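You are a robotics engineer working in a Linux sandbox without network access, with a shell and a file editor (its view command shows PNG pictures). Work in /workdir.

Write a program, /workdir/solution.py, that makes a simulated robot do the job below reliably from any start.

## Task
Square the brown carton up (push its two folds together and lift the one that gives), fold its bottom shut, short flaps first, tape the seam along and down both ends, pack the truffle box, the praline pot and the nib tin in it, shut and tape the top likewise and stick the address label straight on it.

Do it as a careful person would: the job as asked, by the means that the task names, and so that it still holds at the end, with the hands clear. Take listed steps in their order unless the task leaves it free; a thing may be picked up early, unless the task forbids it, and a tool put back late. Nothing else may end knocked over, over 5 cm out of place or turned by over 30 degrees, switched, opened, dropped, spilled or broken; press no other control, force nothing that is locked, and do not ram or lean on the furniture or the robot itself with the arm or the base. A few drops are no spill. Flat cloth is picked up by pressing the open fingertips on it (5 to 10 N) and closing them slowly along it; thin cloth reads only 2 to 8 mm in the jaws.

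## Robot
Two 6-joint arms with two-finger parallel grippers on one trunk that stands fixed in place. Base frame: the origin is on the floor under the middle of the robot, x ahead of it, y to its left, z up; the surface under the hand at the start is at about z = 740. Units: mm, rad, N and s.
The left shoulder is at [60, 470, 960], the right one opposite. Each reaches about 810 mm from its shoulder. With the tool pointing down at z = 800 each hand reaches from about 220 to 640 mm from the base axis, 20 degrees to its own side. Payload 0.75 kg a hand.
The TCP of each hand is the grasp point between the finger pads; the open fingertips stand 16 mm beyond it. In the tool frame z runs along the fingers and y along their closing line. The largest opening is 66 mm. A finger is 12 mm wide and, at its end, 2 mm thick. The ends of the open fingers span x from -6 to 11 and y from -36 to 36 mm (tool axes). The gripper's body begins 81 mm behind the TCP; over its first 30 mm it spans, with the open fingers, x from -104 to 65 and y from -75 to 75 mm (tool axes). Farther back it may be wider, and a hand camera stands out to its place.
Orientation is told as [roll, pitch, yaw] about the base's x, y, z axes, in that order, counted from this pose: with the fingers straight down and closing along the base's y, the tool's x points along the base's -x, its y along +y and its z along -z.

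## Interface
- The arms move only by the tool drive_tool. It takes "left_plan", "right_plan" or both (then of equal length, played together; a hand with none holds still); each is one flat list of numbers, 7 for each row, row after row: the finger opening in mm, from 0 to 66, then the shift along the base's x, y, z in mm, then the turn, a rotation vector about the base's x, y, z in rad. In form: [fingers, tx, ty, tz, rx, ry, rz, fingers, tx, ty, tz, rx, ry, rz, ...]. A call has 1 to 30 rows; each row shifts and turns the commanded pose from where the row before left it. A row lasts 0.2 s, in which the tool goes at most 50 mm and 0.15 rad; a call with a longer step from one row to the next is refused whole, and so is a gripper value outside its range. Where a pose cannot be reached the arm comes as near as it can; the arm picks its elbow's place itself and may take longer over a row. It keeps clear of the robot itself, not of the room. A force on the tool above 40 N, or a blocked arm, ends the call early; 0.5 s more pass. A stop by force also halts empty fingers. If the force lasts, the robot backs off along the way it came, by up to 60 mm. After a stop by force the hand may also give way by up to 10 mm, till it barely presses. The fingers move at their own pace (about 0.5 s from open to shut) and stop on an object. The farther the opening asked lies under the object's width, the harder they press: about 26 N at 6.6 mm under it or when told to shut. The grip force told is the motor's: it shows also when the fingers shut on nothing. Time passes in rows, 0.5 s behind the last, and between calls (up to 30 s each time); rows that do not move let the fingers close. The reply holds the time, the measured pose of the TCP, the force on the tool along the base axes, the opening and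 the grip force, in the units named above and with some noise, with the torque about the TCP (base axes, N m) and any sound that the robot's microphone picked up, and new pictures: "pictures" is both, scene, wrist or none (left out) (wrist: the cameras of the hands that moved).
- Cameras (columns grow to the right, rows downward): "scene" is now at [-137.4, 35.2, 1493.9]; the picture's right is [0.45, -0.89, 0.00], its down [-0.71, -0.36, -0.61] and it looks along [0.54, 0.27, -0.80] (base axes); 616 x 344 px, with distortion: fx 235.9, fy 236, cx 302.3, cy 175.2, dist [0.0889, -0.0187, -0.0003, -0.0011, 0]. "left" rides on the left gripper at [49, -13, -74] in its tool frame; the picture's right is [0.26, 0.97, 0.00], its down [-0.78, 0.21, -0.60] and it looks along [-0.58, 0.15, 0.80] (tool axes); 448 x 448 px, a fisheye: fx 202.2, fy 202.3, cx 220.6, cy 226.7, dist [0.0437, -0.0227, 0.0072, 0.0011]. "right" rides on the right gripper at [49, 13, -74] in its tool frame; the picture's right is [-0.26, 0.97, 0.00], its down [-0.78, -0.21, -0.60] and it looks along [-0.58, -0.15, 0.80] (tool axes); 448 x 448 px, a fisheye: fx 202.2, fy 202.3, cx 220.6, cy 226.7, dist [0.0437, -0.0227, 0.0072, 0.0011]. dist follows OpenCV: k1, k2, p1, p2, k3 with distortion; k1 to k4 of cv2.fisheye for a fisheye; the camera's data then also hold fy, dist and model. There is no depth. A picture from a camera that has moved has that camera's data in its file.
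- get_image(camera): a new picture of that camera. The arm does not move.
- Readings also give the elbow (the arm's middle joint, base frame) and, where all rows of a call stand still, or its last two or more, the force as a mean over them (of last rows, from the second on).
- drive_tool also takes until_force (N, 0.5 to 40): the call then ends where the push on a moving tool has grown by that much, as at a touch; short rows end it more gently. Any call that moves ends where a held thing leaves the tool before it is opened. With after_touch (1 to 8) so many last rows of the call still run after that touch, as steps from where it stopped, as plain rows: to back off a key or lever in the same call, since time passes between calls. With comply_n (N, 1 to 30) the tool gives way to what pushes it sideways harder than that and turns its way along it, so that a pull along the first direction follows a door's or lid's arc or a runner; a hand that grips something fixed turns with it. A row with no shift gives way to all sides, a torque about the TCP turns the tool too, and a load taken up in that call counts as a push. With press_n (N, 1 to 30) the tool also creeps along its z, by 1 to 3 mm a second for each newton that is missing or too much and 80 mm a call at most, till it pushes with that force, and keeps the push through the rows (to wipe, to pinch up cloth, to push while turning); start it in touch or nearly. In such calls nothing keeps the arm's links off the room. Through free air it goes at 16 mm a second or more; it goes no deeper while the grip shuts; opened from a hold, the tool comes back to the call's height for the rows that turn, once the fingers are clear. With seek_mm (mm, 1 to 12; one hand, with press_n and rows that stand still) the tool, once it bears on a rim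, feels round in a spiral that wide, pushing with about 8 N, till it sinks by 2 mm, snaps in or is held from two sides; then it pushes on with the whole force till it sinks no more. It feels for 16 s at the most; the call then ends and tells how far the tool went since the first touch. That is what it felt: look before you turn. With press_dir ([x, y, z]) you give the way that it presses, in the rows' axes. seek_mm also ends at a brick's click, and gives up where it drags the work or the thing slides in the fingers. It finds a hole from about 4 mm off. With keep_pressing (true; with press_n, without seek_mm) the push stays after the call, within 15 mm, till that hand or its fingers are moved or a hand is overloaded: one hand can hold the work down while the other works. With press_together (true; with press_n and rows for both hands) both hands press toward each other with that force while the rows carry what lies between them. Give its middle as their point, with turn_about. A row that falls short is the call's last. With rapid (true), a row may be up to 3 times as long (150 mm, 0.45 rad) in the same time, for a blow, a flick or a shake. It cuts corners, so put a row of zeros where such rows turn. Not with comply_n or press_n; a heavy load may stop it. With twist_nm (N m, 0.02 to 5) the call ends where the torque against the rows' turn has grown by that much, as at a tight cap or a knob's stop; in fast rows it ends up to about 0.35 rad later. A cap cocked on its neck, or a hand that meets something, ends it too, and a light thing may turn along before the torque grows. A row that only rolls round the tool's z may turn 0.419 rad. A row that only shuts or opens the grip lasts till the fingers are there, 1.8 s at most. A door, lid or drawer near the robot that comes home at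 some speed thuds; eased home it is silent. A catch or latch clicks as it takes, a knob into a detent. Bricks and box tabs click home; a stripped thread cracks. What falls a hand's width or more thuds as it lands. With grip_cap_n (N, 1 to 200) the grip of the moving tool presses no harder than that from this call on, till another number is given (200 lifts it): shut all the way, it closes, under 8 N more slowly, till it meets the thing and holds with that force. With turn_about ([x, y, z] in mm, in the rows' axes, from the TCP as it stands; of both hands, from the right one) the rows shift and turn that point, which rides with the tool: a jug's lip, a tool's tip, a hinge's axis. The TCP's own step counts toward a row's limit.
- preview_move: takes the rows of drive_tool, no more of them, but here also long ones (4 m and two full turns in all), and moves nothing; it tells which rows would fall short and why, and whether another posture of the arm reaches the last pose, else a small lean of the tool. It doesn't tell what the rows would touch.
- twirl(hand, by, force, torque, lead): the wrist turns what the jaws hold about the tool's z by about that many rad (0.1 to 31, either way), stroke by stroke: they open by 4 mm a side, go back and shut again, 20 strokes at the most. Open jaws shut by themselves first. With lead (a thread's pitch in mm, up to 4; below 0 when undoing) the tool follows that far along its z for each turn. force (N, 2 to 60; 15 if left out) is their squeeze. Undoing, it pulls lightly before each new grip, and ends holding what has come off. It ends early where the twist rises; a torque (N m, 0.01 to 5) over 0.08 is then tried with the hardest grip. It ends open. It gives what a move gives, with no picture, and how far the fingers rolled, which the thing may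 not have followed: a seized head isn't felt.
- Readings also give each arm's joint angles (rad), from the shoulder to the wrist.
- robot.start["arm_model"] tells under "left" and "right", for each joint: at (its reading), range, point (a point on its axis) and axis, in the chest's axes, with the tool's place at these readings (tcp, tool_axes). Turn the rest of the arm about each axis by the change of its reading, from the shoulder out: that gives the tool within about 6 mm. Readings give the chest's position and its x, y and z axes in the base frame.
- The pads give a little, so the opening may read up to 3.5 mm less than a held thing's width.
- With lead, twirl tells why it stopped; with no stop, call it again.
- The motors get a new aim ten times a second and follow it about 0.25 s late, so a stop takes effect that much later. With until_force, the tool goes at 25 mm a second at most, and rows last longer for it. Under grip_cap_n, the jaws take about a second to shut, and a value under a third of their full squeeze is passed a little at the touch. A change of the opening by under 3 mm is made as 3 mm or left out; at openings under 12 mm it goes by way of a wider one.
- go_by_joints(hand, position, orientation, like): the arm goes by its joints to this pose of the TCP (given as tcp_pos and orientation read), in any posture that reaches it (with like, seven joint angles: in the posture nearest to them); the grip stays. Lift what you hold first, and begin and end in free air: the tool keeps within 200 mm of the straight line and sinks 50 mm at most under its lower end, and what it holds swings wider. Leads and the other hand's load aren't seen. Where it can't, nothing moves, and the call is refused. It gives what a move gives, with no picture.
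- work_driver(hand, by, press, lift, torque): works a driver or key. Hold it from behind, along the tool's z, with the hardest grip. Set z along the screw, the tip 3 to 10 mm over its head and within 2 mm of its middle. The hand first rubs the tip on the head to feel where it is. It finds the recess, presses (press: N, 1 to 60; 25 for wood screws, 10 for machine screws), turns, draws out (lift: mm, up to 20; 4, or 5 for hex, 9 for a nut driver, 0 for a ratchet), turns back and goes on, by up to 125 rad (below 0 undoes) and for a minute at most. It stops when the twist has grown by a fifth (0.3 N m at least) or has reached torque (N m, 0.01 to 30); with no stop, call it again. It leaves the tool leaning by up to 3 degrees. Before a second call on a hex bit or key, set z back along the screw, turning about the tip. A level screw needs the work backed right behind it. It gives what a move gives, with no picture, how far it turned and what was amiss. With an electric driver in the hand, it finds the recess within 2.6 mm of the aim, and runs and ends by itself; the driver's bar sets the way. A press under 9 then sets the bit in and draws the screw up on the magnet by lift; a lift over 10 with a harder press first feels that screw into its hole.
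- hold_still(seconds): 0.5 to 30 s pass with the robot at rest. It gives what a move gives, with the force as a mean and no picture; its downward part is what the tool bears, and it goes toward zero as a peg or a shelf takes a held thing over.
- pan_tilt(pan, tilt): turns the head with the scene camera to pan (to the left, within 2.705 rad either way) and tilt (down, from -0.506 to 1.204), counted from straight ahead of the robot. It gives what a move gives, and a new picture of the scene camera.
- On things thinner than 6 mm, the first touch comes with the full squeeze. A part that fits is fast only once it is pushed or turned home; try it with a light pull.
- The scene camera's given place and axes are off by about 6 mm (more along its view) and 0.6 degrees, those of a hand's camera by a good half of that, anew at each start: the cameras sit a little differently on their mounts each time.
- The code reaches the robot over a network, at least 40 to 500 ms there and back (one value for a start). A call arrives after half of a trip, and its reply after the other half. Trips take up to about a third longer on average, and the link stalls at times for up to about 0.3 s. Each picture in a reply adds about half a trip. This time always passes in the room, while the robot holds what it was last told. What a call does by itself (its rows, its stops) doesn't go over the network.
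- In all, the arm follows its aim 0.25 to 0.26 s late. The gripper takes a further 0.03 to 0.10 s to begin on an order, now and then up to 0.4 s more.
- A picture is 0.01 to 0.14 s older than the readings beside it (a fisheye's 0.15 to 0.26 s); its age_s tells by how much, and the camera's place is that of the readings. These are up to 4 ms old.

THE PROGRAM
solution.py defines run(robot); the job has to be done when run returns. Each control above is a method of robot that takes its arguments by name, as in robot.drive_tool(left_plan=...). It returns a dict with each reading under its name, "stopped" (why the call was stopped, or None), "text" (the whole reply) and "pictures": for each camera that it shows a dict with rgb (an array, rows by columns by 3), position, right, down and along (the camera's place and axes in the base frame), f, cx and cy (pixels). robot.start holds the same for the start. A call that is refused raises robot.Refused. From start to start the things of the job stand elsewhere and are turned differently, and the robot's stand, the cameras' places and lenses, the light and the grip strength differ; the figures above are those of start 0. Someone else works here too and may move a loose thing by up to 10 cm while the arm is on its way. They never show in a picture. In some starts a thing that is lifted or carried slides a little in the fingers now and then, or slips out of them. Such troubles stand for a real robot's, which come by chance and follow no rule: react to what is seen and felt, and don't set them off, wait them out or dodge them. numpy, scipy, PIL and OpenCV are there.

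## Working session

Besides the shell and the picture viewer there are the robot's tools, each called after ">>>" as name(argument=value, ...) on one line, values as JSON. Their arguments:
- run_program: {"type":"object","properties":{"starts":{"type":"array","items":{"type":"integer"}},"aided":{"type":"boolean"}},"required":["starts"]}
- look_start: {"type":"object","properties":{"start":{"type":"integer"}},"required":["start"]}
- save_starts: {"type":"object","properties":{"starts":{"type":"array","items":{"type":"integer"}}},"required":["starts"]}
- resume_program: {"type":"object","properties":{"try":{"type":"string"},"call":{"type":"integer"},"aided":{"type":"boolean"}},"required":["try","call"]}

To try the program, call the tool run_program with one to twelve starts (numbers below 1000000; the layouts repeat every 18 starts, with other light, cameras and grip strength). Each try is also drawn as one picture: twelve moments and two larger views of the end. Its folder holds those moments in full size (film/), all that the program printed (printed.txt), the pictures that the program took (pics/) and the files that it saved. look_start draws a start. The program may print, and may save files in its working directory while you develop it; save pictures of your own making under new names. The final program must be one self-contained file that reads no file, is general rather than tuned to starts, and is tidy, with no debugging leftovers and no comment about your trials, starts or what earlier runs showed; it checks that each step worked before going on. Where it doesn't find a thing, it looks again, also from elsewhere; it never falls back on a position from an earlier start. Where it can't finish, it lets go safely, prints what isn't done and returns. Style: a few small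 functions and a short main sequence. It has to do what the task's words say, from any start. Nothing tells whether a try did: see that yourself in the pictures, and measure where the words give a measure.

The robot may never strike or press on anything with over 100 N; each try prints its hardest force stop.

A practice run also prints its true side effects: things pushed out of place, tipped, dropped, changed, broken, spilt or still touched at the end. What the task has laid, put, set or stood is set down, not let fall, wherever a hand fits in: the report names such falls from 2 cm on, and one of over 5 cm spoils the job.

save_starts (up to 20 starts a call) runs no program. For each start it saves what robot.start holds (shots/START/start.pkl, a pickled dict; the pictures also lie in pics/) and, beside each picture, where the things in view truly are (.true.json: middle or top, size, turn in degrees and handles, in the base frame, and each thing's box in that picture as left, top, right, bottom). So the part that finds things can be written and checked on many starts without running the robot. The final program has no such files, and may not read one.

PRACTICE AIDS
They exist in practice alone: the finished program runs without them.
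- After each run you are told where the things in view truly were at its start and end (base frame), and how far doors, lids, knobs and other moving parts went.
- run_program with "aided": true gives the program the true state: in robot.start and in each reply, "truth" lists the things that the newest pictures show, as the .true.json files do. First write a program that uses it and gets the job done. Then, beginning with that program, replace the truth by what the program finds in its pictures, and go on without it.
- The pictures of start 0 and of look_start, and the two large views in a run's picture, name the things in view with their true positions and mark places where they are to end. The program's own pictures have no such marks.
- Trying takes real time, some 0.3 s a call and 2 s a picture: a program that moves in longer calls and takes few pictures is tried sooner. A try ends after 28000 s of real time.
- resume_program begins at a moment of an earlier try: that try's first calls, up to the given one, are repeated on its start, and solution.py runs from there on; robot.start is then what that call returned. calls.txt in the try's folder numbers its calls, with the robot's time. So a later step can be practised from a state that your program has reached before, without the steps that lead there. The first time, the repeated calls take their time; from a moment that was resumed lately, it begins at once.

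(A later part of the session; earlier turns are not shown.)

```bash
cd /workdir && sed -n 1,420p solution.py
```

```text
"""Sets up, packs, tapes and labels a shipping carton with two arms. Units: mm, N; angles as noted."""
from collections import namedtuple
from contextlib import suppress
from copy import copy, deepcopy
from functools import cache

import cv2
import numpy as np
from scipy.ndimage import map_coordinates
from scipy.spatial.transform import Rotation

X, Y, Z = np.eye(3)
FLAT = X + Y
TABLE = 740.0
HANDS = {"left": -1, "right": 1}
rad, norm = np.radians, np.linalg.norm


class Trouble(Exception):
    """A step did not come out as it should."""


def require(condition, complaint):
    if not condition:
        raise Trouble(complaint)


# ---------------------------------------------------------------- geometry

def vec(*values):
    return np.array(values, float)


def unit(v):
    return v / norm(v, axis=-1, keepdims=True)


def grid(*axes):
    return np.stack(np.meshgrid(*axes, indexing="ij"), -1).reshape(-1, len(axes)).astype(float)


def turn(rotvec):
    return cv2.Rodrigues(np.array(rotvec, float))[0]


def rotvec(R):
    return Rotation.from_matrix(R).as_rotvec()


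def wrap(angle, period=2 * np.pi):
    return (angle + period / 2) % period - period / 2


def level(azimuth):
    return vec(np.cos(rad(azimuth)), np.sin(rad(azimuth)), 0)


def heading(v):
    return np.degrees(np.arctan2(v[1], v[0]))


def yawed(azimuth):
    return turn(Z * rad(azimuth))


def frame(z, y):
    return np.c_[np.cross(y, z), y, z]


DOWN = frame(-Z, Y)


def lean(azimuth, tilt, roll=0):
    """Fingers down, tipped towards an azimuth (degrees); at roll 0 they close along a level line."""
    return yawed(azimuth) @ turn(-Y * rad(tilt)) @ DOWN @ yawed(roll)


# ---------------------------------------------------------------- arm model

UPPER_ARM, BEND, FOREARM, HAND = 305.9, 0.1961, 300.0, 200.0
LOWEST = vec(-3.054, -1.815, 0.25, -3.054, -1.832, -3.054)
HIGHEST = vec(3.054, 1.2217, 2.9, 3.054, 2.199, 3.054)


def shoulder(hand):
    return vec(60, -470 * HANDS[hand], 960)


def chain(hand, q):
    """Points on the six joint axes and the TCP, the axes, and the tool's orientation."""
    side = HANDS[hand]
    waist = turn(Z * side * q[0])
    forearm = waist @ turn(Y * (q[1] + q[2]))
    rolled = forearm @ turn(Z * side * q[3])
    R = rolled @ turn(Y * q[4]) @ turn(Z * side * q[5])
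    base = shoulder(hand)
    elbow = base + waist @ turn(Y * (q[1] + BEND))[:, 2] * UPPER_ARM
    wrist = elbow + forearm[:, 2] * FOREARM
    axes = [Z * side, waist[:, 1], waist[:, 1], forearm[:, 2] * side, rolled[:, 1], R[:, 2] * side]
    return np.array([base, base, elbow, elbow, wrist, wrist, wrist + R[:, 2] * HAND]), np.array(axes), R


def forward(hand, q):
    points, _, R = chain(hand, q)
    return points[-1], R


def inverse(hand, p, R, near=None):
    """Joint angles for a pose: the wrist posture nearest to `near`, else the one bent forwards."""
    side, reach = HANDS[hand], p - R[:, 2] * HAND - shoulder(hand)
    waist, d = np.arctan2(reach[1], reach[0]), np.clip(norm(reach), 20, UPPER_ARM + FOREARM - 0.01)
    lift = np.arccos(reach[2] / norm(reach)) - np.arccos((UPPER_ARM ** 2 + d * d - FOREARM ** 2) / (2 * UPPER_ARM * d)) - BEND
    elbow = np.pi - np.arccos((UPPER_ARM ** 2 + FOREARM ** 2 - d * d) / (2 * UPPER_ARM * FOREARM)) + BEND
    M = (turn(Z * waist) @ turn(Y * (lift + elbow))).T @ R
    q = vec(side * waist, lift, elbow, side * np.arctan2(M[1, 2], M[0, 2]), np.arccos(np.clip(M[2, 2], -1, 1)),
            side * np.arctan2(M[2, 1], -M[2, 0]))
    if near is None:
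        return q
    flipped = q * vec(1, 1, 1, 1, -1, 1) + vec(0, 0, 0, np.pi, 0, np.pi)
    return min((near + wrap(option - near) for option in (q, flipped)), key=lambda option: abs(option - near).sum())


def margin(q):
    return np.minimum(q - LOWEST, HIGHEST - q).min()


def torques(hand, q, force, point):
    """Joint torques (N m) of a force at a point given in the tool's axes."""
    points, axes, R = chain(hand, q)
    return (np.cross(axes, points[-1] + R @ point - points[:-1]) @ force) / 1000


def sag(q):
    """How far each joint's reading comes to rest from its command under the arm's own weight."""
    upper, fore = np.sin(q[1] + BEND), np.sin(q[1] + q[2])
    hand = np.sin(q[4]) * np.cos(q[3]) * np.cos(q[1] + q[2]) + np.cos(q[4]) * fore
    return vec(0, upper + 17.5 * fore + 1.2 * hand, 10.2 * fore + 10 * hand, -9 * np.sin(q[4]) * np.sin(q[3]) * fore, 0, 0) / 1000


# A calibration holds the camera's turn and shift on its mount, the joints' offsets, and the shoulder's shift and tilt.
CAMERA_SPREAD = vec(*[0.008] * 3, *[4] * 3, *[0] * 11)
ARM_SPREAD = vec(*[0.005] * 3, *[2.5] * 3, 0.02, 0.01, 0.01, 0.05, 0.05, 0.05, 5, 5, 3, 0.005, 0.005)


def true_pose(hand, q, calibration):
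    (p, R), tilt = forward(hand, q + calibration[6:12]), turn([*calibration[15:], 0])
    return shoulder(hand) + calibration[12:15] + tilt @ (p - shoulder(hand)), tilt @ R


def joints_for(hand, p, R, calibration, near=None):
    tilt, offsets = turn([*calibration[15:], 0]), calibration[6:12]
    p = shoulder(hand) + (p - shoulder(hand) - calibration[12:15]) @ tilt
    return inverse(hand, p, tilt.T @ R, None if near is None else near + offsets) - offsets


def tool_pose(reply, hand):
    return vec(*reply[hand + "_tcp_pos"]), Rotation.from_euler("xyz", reply[hand + "_orientation"]).as_matrix() @ DOWN


def joint_reading(reply, hand):
    return inverse(hand, *tool_pose(reply, hand), np.delete(vec(*reply[hand + "_joint angles"]), 2))


# ---------------------------------------------------------------- the things, as sets of convex solids

CORNERS = grid((-1, 1), (-1, 1), (-1, 1))
WALLS = ("left", "right", "near", "far")
LOWER, UPPER = -1, 1


def block(middle, *halves):
    return middle + CORNERS @ np.array(halves, float)


def ring(middle, radius):
    return middle + np.array([level(azimuth) for azimuth in range(0, 360, 15)]) * radius


def drum(middle, radius, half_height):
    return np.vstack([ring(middle + Z * z, radius) for z in (-half_height, half_height)])


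OUTWARDS = np.vstack([ring(0 * Z, 1), Z])


class Thing:
    """A rigid thing at `place` (x, y, yaw). It is found by its patches of colour, then by the outline of its parts.

    The patches of a round thing are given as seen along x."""
    plausible = True

    def __init__(self, name, colour, patches, yaws, parts, other_parts=()):
        self.name, self.colour, self.patches, self.yaws = name, colour, patches, yaws
        self.parts, self.bulk = parts, [*parts, *other_parts]
        self.size, self.round = self.bulk[-1].max(0), len(yaws) == 1
        self.place, self.spread = np.zeros(3), vec(15, 15, 0 if self.round else 10)

    def at(self, points):
        return points @ yawed(self.place[2]).T + vec(*self.place[:2], TABLE)

    def solids(self):
        return [self.at(part) for part in self.parts]


def distance(thing, points):
    """How near any of the points comes to a thing, from the side or from above."""
    reach = (points - vec(*thing.place[:2], TABLE)) @ yawed(thing.place[2]) @ OUTWARDS.T
    return min((reach - (part @ OUTWARDS.T).max(0)).max(1).min() for part in thing.bulk)


def truffle_box():
    patches = {"red": grid(range(-60, 61, 15), (-18, 0, 18), (10, 34))}
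    return Thing("truffle box", "red", patches, range(-90, 90, 15), [block(Z * 17, X * 65, Y * 22.5, Z * 17)])


def praline_pot():
    patches = {"gold": ring(Z * 62, 21), "amber": ring(Z * 25, 17), "bare": ring(Z * 33, 55)}
    return Thing("praline pot", "gold", patches, [0], [drum(Z * 61.3, 25.2, 5.7)], [drum(Z * 33.5, 27, 33.5)])


def nib_tin():
    patches = {"teal": np.vstack([ring(Z * z, 27)[8:17] for z in (4, 53)]), "bare": ring(Z * 33, 55)}
    return Thing("nib tin", None, patches, [0], [np.vstack([ring(0 * Z, 26), drum(Z * 66.5, 27, 5.5)])])


ON_SIDE = frame(X, Y)


def toppled(good):
    """The same thing after it has fallen over, with its top towards its yaw."""
    def laid(points):
        return (points - Z * good.size[2] / 2) @ ON_SIDE.T + Z * good.size[0]

    patches = {colour: points if colour == "bare" else laid(points) for colour, points in good.patches.items()}
    return Thing(good.name, None if good.round else good.colour, patches, range(0, 360, 15), [laid(good.bulk[-1])])


def address_label(height=75):
    border = np.vstack([grid(range(-20, 81, 20), (-49, 49), [height]), grid([72], range(-40, 41, 20), [height])])
    patches = {"white": grid(range(-45, 46, 15), (-31, 31), [height]), "dark": border}
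    sheet, feeder = block(Z * height, X * 57, Y * 38, Z * 0.2), block(vec(27, 0, 37), X * 60, Y * 60, Z * 37)
    return Thing("address label", "white", patches, range(-60, 61, 10), [sheet], [feeder])


GUN_ROLL, GUN_ROLLER, GUN_GRIP = vec(35, 7.5, 29), vec(141.5, -51, 29), vec(-41, -17, 25)


def tape_gun():
    patches = {"red": np.vstack([grid(range(-145, -30, 10), [-17], [40]), ring(GUN_ROLL + Z * 27, 22)[::2]]),
               "orange": ring(GUN_ROLL + Z * 24, 47)}
    parts = [drum(GUN_ROLL, 55, 24), block(vec(-90, -17, 29), X * 63.5, Y * 11, Z * 16)]
    return Thing("tape gun", "amber", patches, range(-180, 180, 6), parts, [block(vec(110, -30, 29), X * 45, Y * 35, Z * 29)])


def upturned_gun():
    """The gun as it lies on its hub, with its steel plate over most of the roll."""
    roll = vec(35, -7.5, 54)
    patches = {"red": grid(range(-145, -30, 10), [17], [33]), "steel": ring(roll + Y * 12, 15), "amber": ring(roll, 47)[15:22]}
    handle, head = block(vec(-90, 17, 21), vec(63.5, 0, 4), Y * 9.5, Z * 13), block(vec(65, 0, 29), X * 90, Y * 65, Z * 29)
    return Thing("tape gun", "red", patches, range(-180, 180, 6), [handle], [head])


class Carton:
    """`place` is x, y, yaw and the corners' angle. While it lies, its near wall is the roof and its lower end faces the robot."""
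    name, colour, round = "carton", "card", False

    def __init__(self):
        self.place, self.spread, self.standing = vec(0, 0, 0, 2), vec(15, 15, 5, 0), False
        self.flaps = {(wall, end): np.zeros(1) for wall in WALLS for end in (LOWER, UPPER)}

    @property
    def pose(self):
        x, y, yaw, corner = self.place
        along = level(yaw)
        if not self.standing:
            return vec(x, y, TABLE + 4 + 75 * np.sin(rad(corner))), np.c_[along, Z, np.cross(along, Z)]
        return vec(x, y, TABLE + (50 if self.flaps["far", LOWER] > 45 else 124)), yawed(yaw)

    @property
    def yaws(self):
        return range(60, 200, 5) if self.standing else range(50, 141, 5)

    @property
    def plausible(self):
        return not self.standing or abs(self.place[3] - 90) < 16

    @property
    def rim(self):
        """The height above which a hand passes over the open flaps."""
        return self.pose[0][2] + 148

    @property
    def bulk(self):
        height = self.top()[2] - TABLE + 74 * (self.flaps["far", UPPER][0] < 70)
        return [block(Z * height / 2, X * 114, Y * 79, Z * height / 2)]

    def top(self, along=0, far=0, up=0):
        """A point counted from the middle of the shut top; the seam runs towards the left wall."""
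        p, R = self.pose
        return p + R @ vec(along, -far, 50 + up)

    def fold(self, walls, angle):
        for wall in walls:
            self.flaps[wall, UPPER][0] = angle

    def wall(self, name):
        """Middle, outward normal, direction of the flaps' creases and half length."""
        p, R = self.pose
        across = R @ level(180 - self.place[3])
        sign = 1 if name in ("left", "near") else -1
        if name in HANDS:
            out = np.cross(across, R[:, 2]) * sign
            return p + R[:, 0] * 110 * sign + out * 2, out, across, 75
        return p + (across * 75 + R[:, 1] * 2) * sign, R[:, 1] * sign, R[:, 0], 110

    def flap(self, name, angle, end=UPPER):
        """A flap's pivot, and its direction and outward normal when it is folded by `angle` degrees."""
        middle, out, _, _ = self.wall(name)
        axis, cos, sin = self.pose[1][:, 2] * end, np.cos(rad(angle)), np.sin(rad(angle))
        return middle + axis * (44 if name in HANDS else 48), axis * cos - out * sin, axis * sin + out * cos

    def solids(self):
        solids = []
        for name in WALLS:
            middle, out, crease, half = self.wall(name)
            solids.append(block(middle, crease * (half + 1), out * 1.5, np.cross(out, crease) * 47.5))
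            for end in (LOWER, UPPER):
                pivot, span, normal = self.flap(name, self.flaps[name, end][0], end)
                solids.append(block(pivot + span * 38, crease * (half - 2.4), span * 38, normal * 1.5))
        return solids

    @property
    def patches(self):
        points = np.vstack([solid[[0, 3, 4, 7]] * 0.9 + solid.mean(0) * 0.1 for solid in self.solids()])
        return {"card": (points - vec(*self.place[:2], TABLE)) @ yawed(self.place[2])}


class Held:
    """A thing in a hand. In the thing's axes the TCP is at `grip` and the tool's axes are R; `slip` is what has changed since."""

    def __init__(self, arm, thing, grip, R, opening):
        self.arm, self.thing, self.grip, self.R, self.opening = arm, thing, grip, R, opening
        self.colour, self.parts = thing.colour, thing.parts
        self.slip, self.spread, self.slack = np.zeros(6), vec(0.015, 0.08, 0.06, 5, 1, 4), vec(0.1, 0.1, 0.1, 8, 8, 8)

    def in_tool(self, points):
        return (points - self.grip - self.slip[3:]) @ turn(-self.slip[:3]) @ self.R

    def at(self, points):
        return self.arm.pose.p + self.in_tool(points) @ self.arm.pose.R.T

    def solids(self):
        return [self.at(part) for part in self.parts]

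    def aim(self, point, spot, R):
        """The hand's pose that brings a point of the thing to a spot, with the thing's axes at R."""
        R = R @ turn(-self.slip[:3]) @ self.R
        return Aim(spot - R @ self.in_tool(point), R)

    def over(self, place, height=0):
        return self.aim(0 * Z, vec(*place[:2], TABLE + height), yawed(place[2]))

    def ease(self, place, things=(), heights=(0,)):
        return min(self.arm.ease(self.over(place, height)._replace(opening=self.opening), things) for height in heights)


# ---------------------------------------------------------------- vision

class View:
    """A picture whose camera is placed by the current calibration."""

    def __init__(self, name, picture, reply, calibration):
        self.name, self.picture, self.calibration, self.maps = name, picture, calibration, {}
        self.mount = vec(*picture["position"]), np.c_[picture["right"], picture["down"], picture["along"]]
        if name != "scene":
            p, R = tool_pose(reply, name)
            self.q, self.mount = joint_reading(reply, name), ((self.mount[0] - p) @ R, R.T @ self.mount[1])
        self.rgb = cv2.GaussianBlur(picture["rgb"].astype(np.float32) + 2, (0, 0), 0.6)
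        self.rgb /= self.table_colour()

    @property
    def pose(self):
        p, R = self.mount[0] + self.mount[1] @ self.calibration[3:6], self.mount[1] @ turn(self.calibration[:3])
        if self.name == "scene":
            return p, R
        tcp, tool = true_pose(self.name, self.q, self.calibration)
        return tcp + tool @ p, tool @ R

    def project(self, points):
        c, (p, R) = self.picture, self.pose
        local, k = (points - p) @ R, c["dist"]
        r = norm(local[..., :2], axis=-1, keepdims=True) + 1e-9
        angle = np.arctan2(r, local[..., 2:])
        if c["model"] == "fisheye":
            t = np.minimum(angle, 1.7)
            xy = local[..., :2] / r * t * np.polyval([*k[::-1], 1], t * t)
        else:
            t = np.tan(np.minimum(angle, 1.1))
            xy = local[..., :2] / r * t
            xy = xy * (np.polyval([k[4], k[1], k[0], 1], t * t) + 2 * xy @ [[k[3]], [k[2]]]) + t * t * [k[3], k[2]]
        return xy * [c["f"], c["fy"]] + [c["cx"], c["cy"]]

    def table_colour(self):
        rgb = sample(self.rgb, self.project(grid(range(280, 760, 12), range(-600, 420, 12), [TABLE])))
        rgb = rgb[(rgb.min(1) > 60) & (rgb.min(1) > 0.72 * rgb.max(1))]
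        return np.median(rgb, 0) if len(rgb) > 30 else vec(140, 145, 148)

    def table_edge(self):
        """The x at which the table's top begins."""
        xs = np.arange(180, 400, 2.5)
        green = sample(self.rgb[..., 1], self.project(grid(xs, range(-60, 240, 5), [TABLE])))
        brightness = np.median(green.reshape(len(xs), -1), 1)
        return xs[np.argmax(brightness[4:] - brightness[:-4]) + 2]

    def shows(self, colour, points):
        """How much the points look like a material, on average."""
        return sample(self.likeness(colour), self.project(points)).mean(-1)

    def likeness(self, colour):
        """How much each pixel looks like a material, from 0 to 1."""
```

```bash
cd /workdir && sed -n 420,800p solution.py
```

```text
        """How much each pixel looks like a material, from 0 to 1."""
        if colour not in self.maps:
            red, green, blue = np.moveaxis(self.rgb, -1, 0)
            warm, ruddy, lit = np.log(red / blue), np.log(red / green), (green - 0.2) / 0.1
            glare = self.picture["rgb"][..., 1] > 245
            tests = {"card": [(warm - 0.24) / 0.48, (0.7 - ruddy) / 0.3, lit],
                     "red": [(ruddy - 0.5) / 0.9, (red - 0.3) / 0.2],
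                     "amber": [(warm - 0.5) / 0.9, (red - 0.4) / 0.2],
                     "gold": [(warm - 0.4) / 0.5 + 2 * glare, (0.34 * warm - ruddy) / 0.12 + 2 * glare, lit],
                     "orange": [(warm - 0.7) / 0.2, (0.7 - ruddy) / 0.2, (ruddy - 0.27) / 0.1],
                     "hub": [np.maximum(ruddy - 0.7, 2 * ruddy - warm - 0.27) / 0.5],
                     "teal": [(-ruddy - 0.1) / 0.12, (green / blue - 0.85) / 0.1, lit],
                     "steel": [(0.38 - warm) / 0.2, lit],
                     "white": [(green - 0.9) / 1.0, (0.3 - warm) / 0.2],
                     "dark": [(0.6 - green) / 0.3],
                     "bare": [(green - 0.55) / 0.2, (0.2 - abs(warm)) / 0.15]}[colour]
            self.maps[colour] = np.clip(0.5 + np.min(tests, 0), 0, 1)
        return self.maps[colour]


def sample(image, pixels):
    flat = pixels.reshape(-1, 2)[:, ::-1].T
    layers = [map_coordinates(layer, flat, order=1, cval=1e-3) for layer in np.moveaxis(np.atleast_3d(image), -1, 0)]
    return np.stack(layers, -1).reshape(pixels.shape[:-1] + image.shape[2:])


def outline(view, solids):
    """Points on the solids' common outline, as (corner, corner, share) rows, and their outward normals in the picture."""
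    eye, corners, first = view.pose[0], np.vstack(solids), 0
    cover, marks = np.zeros(np.multiply(view.rgb.shape[:2], 2), np.uint8), []
    for solid in solids:
        look = unit(solid.mean(0) - eye)
        side = unit(np.cross(look, vec(0.6, 0.8, 0.01)))
        local = (solid - eye) @ frame(look, side)
        ring = first + cv2.convexHull(np.float32(local[:, :2] / np.maximum(local[:, 2:], 1)), returnPoints=False)[:, 0]
        rim = np.array([(a, b, share) for a, b in zip(ring, np.roll(ring, -1))
                        for count in [1 + int(norm(corners[a] - corners[b]) / 7)] for share in np.arange(count + 1) / (count + 1)])
        cv2.fillPoly(cover, [np.int32(view.project(between(corners, rim)) * 32)], 1, shift=4)
        marks.append(rim[rim[:, 2] > 0])
        first += len(solid)
    marks = np.vstack(marks)
    pixels = view.project(between(corners, marks))
    along = unit(view.project(between(corners, marks + [0, 0, 0.01])) - pixels + 1e-9)
    normals = along[:, ::-1] * [1, -1]
    free = sample(cover, (pixels + normals * 1.2) * 2) + sample(cover, (pixels + normals * 4) * 2) == 0
    return marks[free], normals[free]


def between(corners, marks):
    share = marks[:, 2:]
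    return corners[marks[:, 0].astype(int)] * (1 - share) + corners[marks[:, 1].astype(int)] * share


def match(view, thing, reach):
    """Pairs outline points with the nearest edge of the thing's colour (if it has none, with the sharpest edge)."""
    solids = thing.solids()
    marks, normals = outline(view, solids)
    pixels, steps = view.project(between(np.vstack(solids), marks)), np.arange(-reach - 3, reach + 3.1, 0.5)
    probes = pixels[:, None] + normals[:, None] * steps[:, None]
    rgb = sample(view.rgb, probes)
    clear = np.minimum(rgb[:, 13:, 1], rgb[:, :-13].max(2)) > (0.45 if thing.colour not in ("white", "hub") else 0.05)
    if thing.colour:
        like = sample(view.likeness(thing.colour), probes)
        inner, outer = like[:, 6:-7], like[:, 7:-6]
        edge = clear & (inner >= 0.5) & (outer < 0.5) & (like[:, 3:-10] > 0.6) & (like[:, 10:-3] < 0.4)
        offsets = steps[6:-7] + 0.5 * (inner - 0.5) / np.maximum(inner - outer, 1e-6)
        merit = np.where(edge, 99 - abs(offsets), 0)
    else:
        jump = abs(np.log(rgb[:, 4:-9] / rgb[:, 9:-4])).max(2)
        merit, offsets = np.where(clear & (jump > 0.05), jump, 0), steps[6:-7] + 0.25 + 0 * jump
    best = np.arange(len(marks)), merit.argmax(1)
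    found = merit[best] > 0
    visible = clear[:, clear.shape[1] // 2].sum()
    return marks[found], (pixels + normals * offsets[best][:, None])[found], normals[found], visible


def adjust(views, thing, unknowns, reaches):
    """Fits (array, prior value, prior spread) unknowns in place so that the outline meets the pictures' edges.

    Returns for each view the share of the visible outline that does."""
    slots = [(array, i, prior[i], spread[i]) for array, prior, spread in unknowns for i in np.flatnonzero(spread)]

    def misfit():
        corners = np.vstack(thing.solids())
        return np.concatenate([((view.project(between(corners, marks)) - pixels) * normals).sum(1)
                               for view, (marks, pixels, normals, _) in zip(views, matches)])

    for reach in reaches:
        matches = [match(view, thing, reach) for view in views]
        errors, slopes = misfit(), []
        for array, i, _, spread in slots:
            array[i] += spread / 1000
            slopes.append((misfit() - errors) * 1000)
            array[i] -= spread / 1000
        slopes, drift = np.array(slopes), vec(*[(array[i] - prior) / spread for array, i, prior, spread in slots])
        step = 0 * drift
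        for _ in range(5):
            weighted = slopes * (1 / reach / (1 + ((errors + step @ slopes) / (reach / 4)) ** 2))
            step = -np.linalg.solve(weighted @ slopes.T + np.eye(len(slots)), weighted @ errors + drift)
        for (array, i, _, spread), change in zip(slots, step):
            array[i] += change * spread
    parts = np.split(misfit(), np.cumsum([len(found[0]) for found in matches]))
    return vec(*[(abs(part) < 0.75 * reach).sum() / max(found[3], 8) for part, found in zip(parts, matches)])


def colour_score(view, thing, shifts=0 * Z):
    """How well a thing's patches of colour suit the picture, at its place or at each of the shifts from there."""
    spots = vec(*thing.place[:2], TABLE) + shifts[..., None, :]
    ahead = unit((spots - view.pose[0]) * FLAT) if thing.round else level(thing.place[2])
    scores = [view.shows(colour, spots + points[:, :1] * ahead + points[:, 1:2] * np.cross(Z, ahead) + points * Z)
              for colour, points in thing.patches.items()]
    return np.prod(scores, 0) ** (1 / len(scores))


def fit(view, thing, flaps=()):
    """Fits a thing's place and the angles of the named upper flaps, and returns the share of its outline that is seen there."""
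    angles = [thing.flaps[name, UPPER] for name in flaps]
    reaches = ([8, 5] if thing.colour else []) if view.name == "scene" else [24, 12, 5] if thing.colour else [12, 5]
    for _ in range(3):
        before = thing.place.copy()
        unknowns = [(thing.place, before, thing.spread)] + [(angle, angle.copy(), [15]) for angle in angles]
        share, = adjust([view], thing, unknowns, reaches + [3, 2, 2])
        if norm((thing.place - before)[:3]) < 8:
            break
    return share * (thing.plausible and colour_score(view, thing) > 0.1)


def around(place):
    return grid(range(-130, 131, 5), range(-130, 131, 5), [0]) + place[:3] * FLAT


def search(view, thing, spots, yaws, flaps=()):
    """Fits a thing where it was, and in case of doubt also from those spots and yaws at which its colours suit the picture."""
    starts = dict.fromkeys(deepcopy(thing) for _ in yaws)
    share = fit(view, thing, flaps)
    if share > 0.9:
        return share
    for guess, yaw in zip(starts, yaws):
        guess.place[:3] = 0, 0, yaw
        scores = colour_score(view, guess, spots)
        guess.place[:2], starts[guess] = spots[scores.argmax(), :2], scores.max()
    likely = [guess for guess, score in starts.items() if score >= 0.85 * max(starts.values())]
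    merits = {guess: fit(view, guess, flaps) + colour_score(view, guess) for guess in likely}
    best = max(merits, key=merits.get)
    if merits[best] < share + colour_score(view, thing) + 0.1:
        return share
    thing.place[:] = best.place
    for name in flaps:
        thing.fold([name], best.flaps[name, UPPER][0])
    return fit(view, thing, flaps)


# ---------------------------------------------------------------- moving the arms

STIFFNESS, FRICTION = vec(43, 265, 227, 12, 37, 10), vec(1.5, 13, 5, 3, 3, 3) / 1000
NO_PUSH, DECK_EDGE, FULL_STRETCH = np.zeros(3), vec(178, 0, 833), 598
Aim = namedtuple("Aim", "p R opening push", defaults=(None, None))


def tips(point, R, opening=None, push=None):
    return Aim(point - 16 * R[:, 2], R, opening, push)


@cache
def hand_shape(hand, opening):
    """Points all over the fingers, the rail, the cameras and the wrist."""
    half = (66 if opening is None else opening) / 2
    fingers = [grid((2 - wide, 2 + wide), (-half - thick, -half, half, half + thick), [z])
               for z, wide, thick in ((16, 6, 2), (1, 12, 8), (-14, 19, 15), (-45, 30, 28))]
    camera = grid((36, 62), (-14, 14), (-60, -86)) + Y * 13 * HANDS[hand]
    return np.vstack([*fingers, camera, grid((-25, 25), (-75, -38, 0, 38, 75), (-72, -100)),
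                      grid((-45, -75, -104), (-22, 22), (-100, -130)), grid((-25, 25), (-30, 30), (-140, -200))])


class Arm:
    """Commands a soft arm so that it truly gets to its aim, and pushes there as asked."""

    def __init__(self, cell, hand):
        self.cell, self.hand, self.calibration = cell, hand, cell.calibrations[hand]
        self.opening, self.push, self.push_point, self.holding = 66, NO_PUSH, np.zeros(3), None
        self.aim, self.drag, self.command = self.q, np.zeros(6), forward(hand, self.q - sag(self.q))
        self.bias, self.error = np.zeros(6), np.zeros(6)

    @property
    def q(self):
        return joint_reading(self.cell.reply, self.hand)

    @property
    def width(self):
        return self.cell.reply[self.hand + "_width"]

    @property
    def loaded(self):
        return isinstance(self.holding, Held) and self.width > 15

    @property
    def pose(self):
        return Aim(*true_pose(self.hand, self.q, self.calibration))

    @property
    def goal(self):
        return Aim(*true_pose(self.hand, self.aim, self.calibration))

    def points(self, aim):
        return aim.p + hand_shape(self.hand, aim.opening) @ aim.R.T

    def ease(self, aim, things=()):
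        """The room (mm, or hundredths of a radian) that a pose leaves to the things, the robot and the joints' ends."""
        q, wrist = joints_for(self.hand, aim.p, aim.R, self.calibration), aim.p - aim.R[:, 2] * HAND
        span, points = norm(wrist - shoulder(self.hand)), self.points(aim)
        deck = min(((points - DECK_EDGE)[:, ::2].max(1) - 10).min(), ((wrist - DECK_EDGE)[::2] - (27, 32)).max())
        joints = min(100 * margin(q) * np.sin(q[4]), 100 * q[4] - 20, FULL_STRETCH - span, span - 170)
        return min(joints, deck, *[distance(thing, points) for thing in things])

    def row(self, q, opening, push, bias):
        self.drag = np.clip(self.drag + (q - self.aim) / 0.003, -1, 1)
        self.aim, self.opening, self.push, self.bias = q, opening, push, bias
        p, R = forward(self.hand, q - sag(q) + FRICTION * self.drag + torques(self.hand, q, push, self.push_point) / STIFFNESS)
        p, R = p - bias[:3], turn(-bias[3:]) @ R
        span = p - R[:, 2] * HAND - shoulder(self.hand)
        shift, spin = p - unit(span) * max(0, norm(span) - FULL_STRETCH) - self.command[0], rotvec(R @ self.command[1].T)
        excess = max(1, norm(shift) / 49.5, norm(spin) / 0.149)
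        self.command = self.command[0] + shift / excess, turn(spin / excess) @ self.command[1]
        return [float(value) for value in (opening, *shift / excess, *spin / excess)]

    def move(self, way, **options):
        self.cell.move({self: way}, **options)

    def shift(self, offset, opening=None, push=None, **options):
        self.move(Aim(self.goal.p + offset, self.goal.R, opening, push), **options)

    def bear_down(self, force):
        self.move(self.pose._replace(push=-Z * force), trim=0)

    def grip(self, opening, hold=3, **options):
        self.shift(0 * Z, opening, hold=hold, trim=0, **options)

    def travel(self, aim, floor=950, trim=0.6):
        """Goes by the joints, with the shoulder raised so that the hand and its load pass above `floor`."""
        shape, swing = hand_shape(self.hand, 66), 0.13
        if self.holding:
            shape, swing = np.vstack([shape, self.holding.in_tool(np.vstack(self.holding.thing.bulk))]), 0.08

        def raised(q):
            p, R = true_pose(self.hand, q, self.calibration)
            low = p[2] + (shape @ R[2]).min()
            return q if low > floor - 3 or q[1] < -1 else raised(q - np.eye(6)[1] * (floor - low) / 800)

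        end = joints_for(self.hand, aim.p, aim.R, self.calibration)
        way = np.array([self.aim, *map(raised, np.linspace(self.aim, end, 2 + int(abs(end - self.aim).max() / 0.15))), end])
        spots = np.array([forward(self.hand, q)[0] for q in way])
        swings, steps = (norm(np.diff(path, axis=0), axis=1) for path in (way, spots))
        rows = np.r_[0, np.cumsum(np.maximum(swings / swing, steps / 30))]
        track = np.array([np.interp(np.linspace(0, rows[-1], 2 + int(rows[-1])), rows, joint) for joint in way.T]).T
        opening = self.opening if aim.opening is None else aim.opening
        self.cell.play({self: [(q, opening, self.push) for q in track[1:]]}, hold=1, trim=trim)

    def park(self, floor=950):
        """With each retry the hand waits farther out, so that the cameras see the table afresh."""
        self.travel(Aim(vec(320, -(430 + 50 * self.cell.retries) * HANDS[self.hand], 1060), lean(0, 15)), floor, trim=0)


class Cell:
    """The robot, and what it knows of the things on its table."""

    def __init__(self, robot):
        self.robot, self.reply = robot, robot.start
        self.calibrations = {camera: np.zeros(17) for camera in (*HANDS, "scene")}
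        self.left, self.right = self.arms = [Arm(self, hand) for hand in HANDS]
        self.carton, self.gun, self.label = Carton(), tape_gun(), address_label()
        self.goods = [truffle_box(), praline_pot(), nib_tin()]
        self.edge, self.gun_home, self.random = 220, None, np.random.default_rng(0)
        self.label_taken, self.retries = False, 0

    @property
    def others(self):
        return [*self.goods, self.gun, self.label]

    @property
    def table(self):
        return grid(np.arange(self.edge + 15, 740, 8), range(-800, 440, 8), [0])

    def both(self, left_way, right_way, **options):
        self.move({self.left: left_way, self.right: right_way}, **options)

    def move(self, ways, step=15, swing=0.11, hold=2, trim=0.8, **options):
        """Takes arms through their aims in straight lines, by `step` mm or `swing` rad a row."""
        tracks = {arm: [(arm.aim, arm.opening, arm.push)] for arm in ways}
        for aims in zip(*[way if isinstance(way, list) else [way] for way in ways.values()]):
            starts = [true_pose(arm.hand, track[-1][0], arm.calibration) for arm, track in tracks.items()]
            legs = [(aim.p - p, rotvec(aim.R @ R.T)) for aim, (p, R) in zip(aims, starts)]
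            whirl = max(abs(joints_for(arm.hand, aim.p, aim.R, arm.calibration, track[-1][0]) - track[-1][0]).max()
                        for (arm, track), aim in zip(tracks.items(), aims))
            count = 1 + int(max(whirl / 0.12, *[max(norm(shift) / step, norm(spin) / swing) for shift, spin in legs]))
            for (arm, track), aim, (p, R), (shift, spin) in zip(tracks.items(), aims, starts, legs):
                _, opening, push = track[-1]
                for share in np.arange(1, count + 1) / count:
                    q = joints_for(arm.hand, p + shift * share, turn(spin * share) @ R, arm.calibration, track[-1][0])
                    track.append((q, opening if aim.opening is None else aim.opening,
                                  push if aim.push is None else push + (aim.push - push) * share))
        self.play({arm: track[1:] for arm, track in tracks.items()}, hold, trim, **options)

    def play(self, tracks, hold, trim, **options):
        """Sends the rows. In free air, `trim` is the share of the remaining error that the next move makes up for."""
        for arm, track in tracks.items():
            require(min(margin(q) for q, *_ in track) > 0, f"the {arm.hand} arm cannot reach its aim")
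            biases = np.linspace(arm.bias, arm.bias + arm.error, len(track) + 1)[1:]
            track[:] = [(*state, bias) for state, bias in zip(track, biases)]
            track += track[-1:] * hold
        done = 0
        while done < len(track):
            plans = {arm.hand + "_plan": sum((arm.row(*state) for state in tracks[arm][done:done + 30]), []) for arm in tracks}
            self.reply = self.robot.drive_tool(**plans, **options)
            if not self.reply["stopped"] and "out of reach" not in self.reply["text"]:
                done += 30
                continue
            for arm, track in tracks.items():
                arm.aim, arm.command, arm.bias, arm.error = arm.q, tool_pose(self.reply, arm.hand), np.zeros(6), np.zeros(6)
                track[:] = [(*state, arm.bias) for *state, _ in track]
            let_go = "left the tool" in self.reply["text"] and not any(arm.holding for arm in tracks)
            require(let_go, self.reply["stopped"] or "a pose is out of reach")
            done += np.argmin([norm(q - arm.aim) for q, *_ in track[done:done + 30]])
        for arm in tracks:
            arm.error = trim * np.r_[arm.pose.p - arm.goal.p, 0.75 * rotvec(arm.pose.R @ arm.goal.R.T)]

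    def wait(self, seconds):
        self.reply = self.robot.hold_still(seconds=seconds)

    def look(self, camera):
        return View(camera, self.robot.get_image(camera=camera)["pictures"][camera], self.reply, self.calibrations[camera])

    def find(self, thing, flaps=(), least=0.3):
        """Looks for a thing all over the table, from the head and then from each hand."""
        before = thing.place.copy()
        for camera in ("scene", *HANDS):
            if search(self.look(camera), thing, self.table, thing.yaws, flaps) > least:
                return
            thing.place[:] = before
        raise Trouble(f"the {thing.name} is not to be seen as it should be")

    def track(self, thing, camera="scene", flaps=()):
        """Measures a thing again, even if it has been shoved aside, and returns how far it has gone."""
        before = thing.place.copy()
        yaws = before[2] + np.unique(np.arange(-40, 41, 5) * (thing.spread[2] > 0))
        if search(self.look(camera), thing, around(before), yaws, flaps) < (0.5 if camera == "scene" else 0.4):
            thing.place[:] = before
            self.find(thing, flaps, 0.5)
        return norm((thing.place - before)[:3])


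# ---------------------------------------------------------------- picking up and setting down

def come_to(cell, aims):
    """Brings hands next to the carton, and makes sure that it is still where it was."""
    for _ in range(3):
        for arm, aim in aims().items():
            arm.travel(aim, floor=cell.carton.rim)
        if cell.track(cell.carton) < 8:
            return
    raise Trouble("the carton does not stay in its place")


def roomiest(grasps, things=()):
    """The first of the grasps that has room enough where the thing now is, else the one that has the most."""
    return lambda: max(grasps, key=lambda grasp: min(6, grasp.ease(grasp.thing.place, things, (0, 75))))


def pick_up(cell, thing, choose, floor, squeeze):
    """Takes a thing by the grasp that `choose` finds, and follows it if it is moved while the hand is on its way."""
    for _ in range(4):
        held = choose()
        arm = held.arm
        arm.travel(held.over(thing.place, 75)._replace(opening=held.opening), floor)
        if cell.track(thing, arm.hand) < 10:
            arm.move(held.over(thing.place, 45))
            if cell.track(thing, arm.hand) < 10:
                break
    else:
        raise Trouble(f"the {thing.name} does not stay in its place")
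    arm.move(held.over(thing.place, 28))
    arm.move(held.over(thing.place), step=5, until_force=20)
```

```bash
cd /workdir && sed -n 800,1180p solution.py
```

```text
    arm.move(held.over(thing.place), step=5, until_force=20)
    arm.grip(0, hold=7, grip_cap_n=squeeze)
    arm.holding = held
    require(arm.loaded, f"the {thing.name} is not between the fingers")
    return held


def check_hold(cell, held):
    """Sees how far a thing has swung and slid between the fingers, and returns whether that could be made out."""
    require(held.arm.loaded, f"the {held.thing.name} has slipped out")
    view, hinge = cell.look(held.arm.hand), np.r_[held.R[:, 1], 0, 0, 0]
    best, slip = 0.5, (before := held.slip.copy())
    for swing, reaches in ((0, (8, 5, 3, 3)), *[(swing, (30, 15, 6, 3, 3)) for swing in (0, 0.2, -0.2, 0.4)]):
        held.slip[:] = before + hinge * swing
        share, = adjust([view], held, [(held.slip, hinge * (hinge @ held.slip), held.spread)], reaches)
        if share > best + 0.2 * (swing != 0):
            best, slip = share, held.slip.copy()
        if best > 0.75:
            break
    held.slip[:] = slip * (abs(slip) > held.slack).any()
    return best > 0.5


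def set_down(cell, held, wanted, floor, hover=80, height=1, leeway=0):
    """The thing may be turned by up to `leeway` degrees from the wanted place if the arm's reach calls for it."""
    arm, places = held.arm, wanted + grid([0], [0], sorted(range(-leeway, leeway + 1, 5), key=abs))

    def handiest():
        return max(places, key=lambda place: min(15, held.ease(place, (), (0, hover / 2, hover))))

    arm.travel(held.over(handiest(), hover), floor)
    check_hold(cell, held)
    place = handiest()
    arm.travel(held.over(place, hover), floor=TABLE)
    for above in (*range(hover - 50, 30, -50), 22, 7):
        arm.move(held.over(place, height + above), step=10 if above > 10 else 5)
        arm.error[2] = min(arm.error[2], 2)  # a thing that has landed early must not be forced down
    arm.move(held.over(place, height)._replace(push=NO_PUSH), step=3, trim=0)
    require(arm.loaded, f"the {held.thing.name} has slipped out")
    arm.holding, arm.push_point, held.thing.place[:] = None, 0 * Z, place * (held.thing.spread > 0)
    arm.grip(held.opening, grip_cap_n=200)
    arm.shift(Z * hover, step=12)


def neighbours(cell, thing):
    return [other for other in (cell.carton, *cell.others) if other.name != thing.name]


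def require_on_table(cell, thing):
    """Guards against taking a part of something else for the thing."""
    room = min(distance(other, thing.at(Z[None])) for other in neighbours(cell, thing))
    require(room > 0, f"the {thing.name} is not on the table")


def has_fallen_over(cell, thing, fallen):
    """Looks for a thing that may have been dropped, from the head and then closely from a hand, and sees how it lies."""
    upright = deepcopy(thing)

    def likeliest(camera, spots):
        view = cell.look(camera)
        merits = {guess: min(1, search(view, guess, spots, guess.yaws)) * colour_score(view, guess) for guess in (upright, fallen)}
        return max(merits.items(), key=lambda option: option[1])

    place = likeliest("scene", cell.table)[0].place
    above = vec(*place[:2], TABLE + 116 + fallen.size[2])
    aims = [(arm, Aim(above, lean(azimuth, 25), 66)) for arm in cell.arms for azimuth in range(-60, 61, 30)]
    arm, aim = max(aims, key=lambda option: option[0].ease(option[1], [cell.carton]))
    if arm.ease(aim, [cell.carton]) < 0:
        return False
    arm.travel(aim, floor=cell.carton.rim)
    found, merit = likeliest(arm.hand, around(place))
    arm.park(floor=cell.carton.rim)
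    if merit < 0.25:
        return False
    require_on_table(cell, found)
    thing.place[:] = upright.place
    return found is fallen


# ---------------------------------------------------------------- getting to know the scene and the arms

def survey(cell):
    cell.robot.pan_tilt(pan=0.0, tilt=0.95)
    for arm in cell.arms:
        arm.park()
    cell.find(cell.carton)


def viewpoints(arm, carton, random):
    """Poses from which the hand's camera sees the flat carton, with the wrist in all kinds of postures."""
    corners, aims = np.vstack(carton.solids()), []
    while len(aims) < 9:
        p = carton.pose[0] + random.uniform((-220, -200, 130), (150, 200, 270)) - Y * 60 * HANDS[arm.hand]
        aim = Aim(p, lean(*random.uniform((-180, 0, -180), (180, 85, 180))), 66)
        rays, roll = unit((corners - p) @ aim.R - vec(49, 0, -74)), abs(inverse(arm.hand, p, aim.R)[3])
        in_view = (rays @ vec(-0.58, -0.15 * HANDS[arm.hand], 0.8) > 0.5) & (rays[:, 0] > -0.4)
        if (in_view.mean() > 0.6 and np.digitize(roll, (0.8, 1.8)) == len(aims) % 3 and arm.ease(aim) > 20
                and p[0] < 640 and (p - aim.R[:, 2] * HAND)[0] > 200 and arm.points(aim)[:, 2].min() > 870):
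            aims.append(aim)
    return sorted(aims, key=lambda aim: inverse(arm.hand, aim.p, aim.R)[3])


def calibrate(cell):
    """The flat carton serves as the pattern from which the cameras' mounts and the joints' offsets are learned."""
    carton, views = cell.carton, []
    for calibration in cell.calibrations.values():
        calibration[:] = 0
    cell.track(carton)
    for arm in cell.arms:
        for aim in viewpoints(arm, carton, cell.random):
            arm.travel(aim, floor=880)
            cell.wait(0.5)
            views.append(cell.look(arm.hand))
        arm.park()
    views.append(cell.look("scene"))
    unknowns = [(calibration, np.zeros(17), CAMERA_SPREAD if camera == "scene" else ARM_SPREAD)
                for camera, calibration in cell.calibrations.items()]
    shares = adjust(views, carton, unknowns + [(carton.place, carton.place.copy(), carton.spread)], (30, 20, 10, 5, 3, 2, 2))
    require(shares.min() > 0.6, "the pictures of the carton do not agree")
    cell.edge = views[-1].table_edge()
    for thing in cell.others:
        cell.find(thing)


# ---------------------------------------------------------------- squaring the carton up and standing it on end

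def left_fold(place):
    return vec(*place[:2], TABLE + 4) + level(place[2]) * (110 + 75 * np.cos(rad(place[3])))


def right_fold(fold, yaw, corner):
    return fold - level(yaw) * (220 + 150 * np.cos(rad(corner))) + Z * 150 * np.sin(rad(corner))


def opening_room(cell, place):
    """The room that the hands have beside the folds of the flat carton at a place."""
    fold, along, yaw = left_fold(place), level(place[2]), place[2]
    return min(cell.left.ease(tips(fold + along * 14 - Z * 4, lean(yaw + 180, 2)), cell.others),
               cell.right.ease(tips(right_fold(fold, yaw, 0) - along * 12 + Z * 4, lean(yaw, 26)), cell.others))


def drag_into_place(cell):
    """Slides the flat carton under the fingertips to where both hands have room at its folds. It only turns while it slides."""
    right, carton = cell.right, cell.carton
    target = max(grid(range(380, 431, 10), range(-230, -149, 10), (86, 90, 94, 98), [2]),
                 key=lambda place: min(opening_room(cell, place), 25) - norm((place[:3] - (405, -170, 90)) * (1, 0.5, 3)) / 15)
    for tolerance in (14, 18, 24, 30):
        cell.track(carton)
        if norm((carton.place - target)[:3] * (1, 1, 3)) < tolerance and opening_room(cell, carton.place) > 3:
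            return

        def on(place, height, force=0):
            return tips(vec(*place[:2], TABLE + 11 + height), lean(place[2] - 90, 5), 66, -Z * force)

        right.travel(on(carton.place, 50), floor=880)
        if cell.track(carton) > 8:
            continue
        right.move(on(carton.place, 6), step=12)
        right.move(on(carton.place, 0, 12), step=2, trim=0)
        strokes = np.linspace(carton.place, target, 3 + 2 * round(abs(target - carton.place)[2] / 7))
        strokes[1::2, :2] -= 20 * (len(strokes) > 3)
        right.move([on(place, 0, 12) for place in strokes[1:]], step=8, swing=0.04, trim=0)
        right.move([on(target, 2), on(target, 60)], step=10)
        carton.place[:3] = target[:3]
        right.park()
    raise Trouble("the flat carton does not slide into place")


def square_up(cell):
    """The left fingers stop the one fold while the right ones push and lift the other."""
    left, right, carton = cell.left, cell.right, cell.carton
    if carton.place[3] > 87:
        return
    if carton.place[3] < 8:
        drag_into_place(cell)
    fold, yaw, opened = left_fold(carton.place), carton.place[2], carton.place[3] - 2
    along = level(yaw)

    def stop(gap, height, tilt=2, force=0):
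        tilts = np.arange(np.clip(opened - 44, tilt, 50), 51, 2)
        aims = [tips(fold + along * gap + Z * height, lean(yaw + 180, more), 66, -Z * force) for more in tilts]
        return max(aims, key=lambda aim: min(0, left.ease(aim)))

    def lift(corner, bite, height):
        return tips(right_fold(fold, yaw, max(corner, opened)) + along * bite + Z * height, lean(yaw, 26), 66)

    left.travel(stop(15, 90), floor=880)
    right.travel(lift(0, -12, 80), floor=880)
    require(cell.track(carton) < 6, "the carton has moved")
    cell.both(stop(14, 12), lift(0, -12, 14), step=12)
    cell.both(stop(13, 2), lift(0, -12, 4), step=4)
    left.move(stop(13, -4, force=12), step=2, trim=0)
    right.move(lift(0, 26, 4), step=5, trim=0)
    right.move([lift(corner, 30 - corner / 5, -3) for corner in (8, 16, 25, 42)], step=6, trim=0)
    for share, corner, tilt in ((0, 44, 2), (0.3, 52, 7), (0.55, 60, 14), (0.75, 75, 32), (0.95, 90, 45), (1, 102, 50)):
        shift = share * (fold[1] + 115)
        cell.both(stop(8 - shift, 1.5, tilt), lift(corner, 18 - corner / 7 - shift, -2), step=6, trim=0)
    right.shift(0 * Z, push=-Z * 4, trim=0)  # keeps the carton's base from sliding away once the stop is gone
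    left.move([stop(gap - shift, height, tilt) for gap, height, tilt in ((35, 15, 48), (70, 100, 35), (70, 190, 40))], trim=0)
    carton.place[:], carton.spread[3] = (*(fold - along * (shift + 95))[:2], yaw, 101), 10
    cell.track(carton)
    require(carton.place[3] > 88, "the carton has not opened")
    overbend(cell)


def overbend(cell):
    """Presses the opened carton on to its creases' end, so that it springs back to just square."""
    left, right, carton = cell.left, cell.right, cell.carton
    fold, yaw, opened = left_fold(carton.place), *carton.place[2:]

    def on_roof(corner, gap, force=0):
        return tips(right_fold(fold, yaw, corner) + level(yaw) * 185 + Z * gap, lean(-78, 50), 66, -Z * force)

    def on_fold(corner, bite=4, height=0):
        return tips(right_fold(fold, yaw, corner) + level(yaw) * bite + Z * height, lean(yaw, 26), 66, NO_PUSH)

    left.move(on_roof(opened, 35))
    left.move(on_roof(opened, 16), step=6)
    left.move(on_roof(opened, 7, 3), step=3, trim=0)
    corners = (108, 116, 124, 130, 135)
    cell.both([on_roof(corner, 7, 4) for corner in corners], [on_fold(corner, 0) for corner in corners], step=6, trim=0)
    cell.wait(8)
    left.move(on_roof(130, 50), step=10, trim=0)
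    left.park()
    right.move([on_fold(corner, 4, 5) for corner in (128, 115, 100, 85, 75)] + [on_fold(75, -40, 45)], step=8, trim=0)
    carton.place[:] = *(fold - level(yaw) * 110)[:2], yaw, 90
    cell.track(carton)
    require(87 < carton.place[3] < 98, "the carton has not stayed square")


WORK_PLACE = vec(391, -161, 127.5, 90)  # only close to here can both hands reach all over the upturned carton


def astray(carton):
    return norm((carton.place - WORK_PLACE)[:3] * (1, 1, 3))


def astride_wall(place, z, side):
    """The right hand over the near (1) or the far (-1) wall of a standing carton."""
    near = level(place[2] + 90)
    return Aim(vec(*place[:2], z) + near * 77 * side, frame(-Z, near))


def carry_by_wall(cell, way, end):
    """Pinches the wall that is between the fingers and stands the carton at its work place."""
    right, carton = cell.right, cell.carton
    right.grip(0)
    require(1 < right.width < 8, "the carton's wall is not between the fingers")
    right.holding = carton
    right.move(way, swing=0.08, trim=0)
    right.move(end._replace(p=end.p + Z * 15), step=10)
    right.move(end, step=4, trim=0)
    right.holding = None
    carton.place[:], carton.standing = WORK_PLACE, True
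    right.grip(40)
    right.park(floor=carton.rim)
    cell.track(carton)


def set_right(cell):
    """Fetches the open carton back if it has swung round or has been pushed far off."""
    right, carton = cell.right, cell.carton
    z = carton.top(up=3)[2]
    if astray(carton) > 30:
        come_to(cell, lambda: {right: astride_wall(carton.place, z + 98, 1)._replace(opening=44)})
        right.move(astride_wall(carton.place, z, 1), step=10)
        way = [astride_wall(place, z + 20, 1) for place in (carton.place, WORK_PLACE)]
        carry_by_wall(cell, way, astride_wall(WORK_PLACE, z, 1))


def stand_on_end(cell):
    """Takes the lying carton by the long wall that is on top, and stands it bottom up."""
    right, carton = cell.right, cell.carton

    def at(back, height, pitch):
        pivot, out, _ = carton.flap("near", 0, LOWER)
        return Aim(pivot + out * back + Z * height, turn(np.cross(out, Z) * rad(pitch)) @ frame(-out, -Z))

    if not carton.standing:
        square_up(cell)
        come_to(cell, lambda: {right: at(100, 110, 30)._replace(opening=60)})
        right.move(at(104, 24, 14), step=20)
        right.move([at(50, 14, 5), at(5, 0, 0)], step=10)
        above, end = (astride_wall(WORK_PLACE, TABLE + 177 + height, -1) for height in (40, 0))
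        carry_by_wall(cell, [at(5, 80, 15), at(-25, 130, 50), above], end)


# ---------------------------------------------------------------- folding the flaps

LONG_FLAP = {"left": "far", "right": "near"}


def on_flap(carton, wall, radius, angle, gap, tilt, opening, skew=0, aside=0, force=0):
    """Fingertips on the outside of a flap that is folded by `angle`, `radius` from its crease."""
    pivot, span, normal = carton.flap(wall, angle)
    point = pivot + span * radius + normal * gap + carton.wall(wall)[2] * aside
    return tips(point, lean(heading(-carton.wall(wall)[1]) + skew, tilt), opening, -normal * force)


def on_long_flap(carton, hand, angle, gap=6, aside=25):
    force = 4 * min(1, angle / 22) * (gap <= 6)
    return on_flap(carton, LONG_FLAP[hand], 66 - angle / 8, angle, gap, 50, 0, 45 - 5 * HANDS[hand], aside, force)


def fold_short_flaps(cell):
    """Both hands push at once, with the fingertips square enough to the flaps to keep the carton from giving way sideways."""
    carton = cell.carton

    def at(radius, angle, gap, tilt=47):
        return {arm: on_flap(carton, arm.hand, radius, angle, gap, tilt, 60) for arm in cell.arms}

    come_to(cell, lambda: at(65, 0, 28, 67))
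    cell.move(at(60, 0, 15, 67))
    for radius, angle, tilt in ((60, 10, 67), (59, 30, 57), (56, 50, 47), (50, 70, 47), (45, 93, 47)):
        cell.move(at(radius, angle, 7, tilt), step=6, swing=0.07, hold=1)
    cell.wait(2)
    for angle, gap in ((65, 10), (35, 14), (30, 35)):
        cell.move(at(55, angle, gap), step=10, hold=0, trim=0)
    carton.fold(HANDS, 54)


def crease(cell, wall):
    """Squeezes a short flap against its wall from above, so that it stays level when it is let go."""
    right, carton = cell.right, cell.carton

    def astride(opening, height, gap):
        pivot, _, out = carton.flap(wall, 0)
        return tips(pivot - out * (opening / 2 - 2 - gap) + Z * height, frame(-Z, out * -HANDS[wall]), opening)

    come_to(cell, lambda: {right: astride(58, 65, 10)})
    right.move(astride(58, 0, 10), step=6, hold=1)
    right.move(astride(58, -28, 10), step=5)
    right.move(astride(50, -28, 2), step=5)
    right.move(astride(20, -28, 0), step=4, hold=6, trim=0)
    require(right.width < 30, f"the {wall} short flap does not give way")
    cell.wait(4)
    right.move(astride(54, -28, 6), step=5, trim=0)
    right.move(astride(54, 70, 6), step=12, hold=0, trim=0)
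    carton.fold([wall], 88)


def push_long_flaps(cell, arms, angles, aside=25):
    for angle in angles:
        cell.move({arm: on_long_flap(cell.carton, arm.hand, angle, aside=aside) for arm in arms}, step=5, hold=1, trim=0.4)


def release_long_flaps(cell):
    carton = cell.carton
    cell.wait(6)
    cell.move({arm: [on_long_flap(carton, arm.hand, angle, 10) for angle in (70, 50, 35)] for arm in cell.arms}, step=10, trim=0)
    for arm in cell.arms:
        arm.park(floor=carton.rim)
    carton.fold(WALLS, 88)
    carton.fold(LONG_FLAP.values(), 52)
    cell.track(carton, flaps=LONG_FLAP.values())
    require(min(carton.flaps[wall, UPPER] for wall in WALLS) > 38, "a long flap has not folded")


def fold_long_flaps(cell):
    carton = cell.carton
    come_to(cell, lambda: {arm: on_long_flap(carton, arm.hand, 0, 28) for arm in cell.arms[::-1]})
    for gap in (18, 8):
        cell.move({arm: on_long_flap(carton, arm.hand, 0, gap) for arm in cell.arms}, step=6)
    push_long_flaps(cell, cell.arms, range(8, 90, 8))
    release_long_flaps(cell)


def fold_bottom(cell):
    if cell.carton.flaps["near", UPPER] < 25:
        set_right(cell)
        centre(cell)
        fold_short_flaps(cell)
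        cell.left.park(floor=cell.carton.rim)
        for wall in HANDS:
            crease(cell, wall)
    fold_long_flaps(cell)


def fold_top(cell):
    """The pots leave no room to crease the left short flap, so it is held down till the near long flap covers it."""
    left, right, carton = cell.left, cell.right, cell.carton
```

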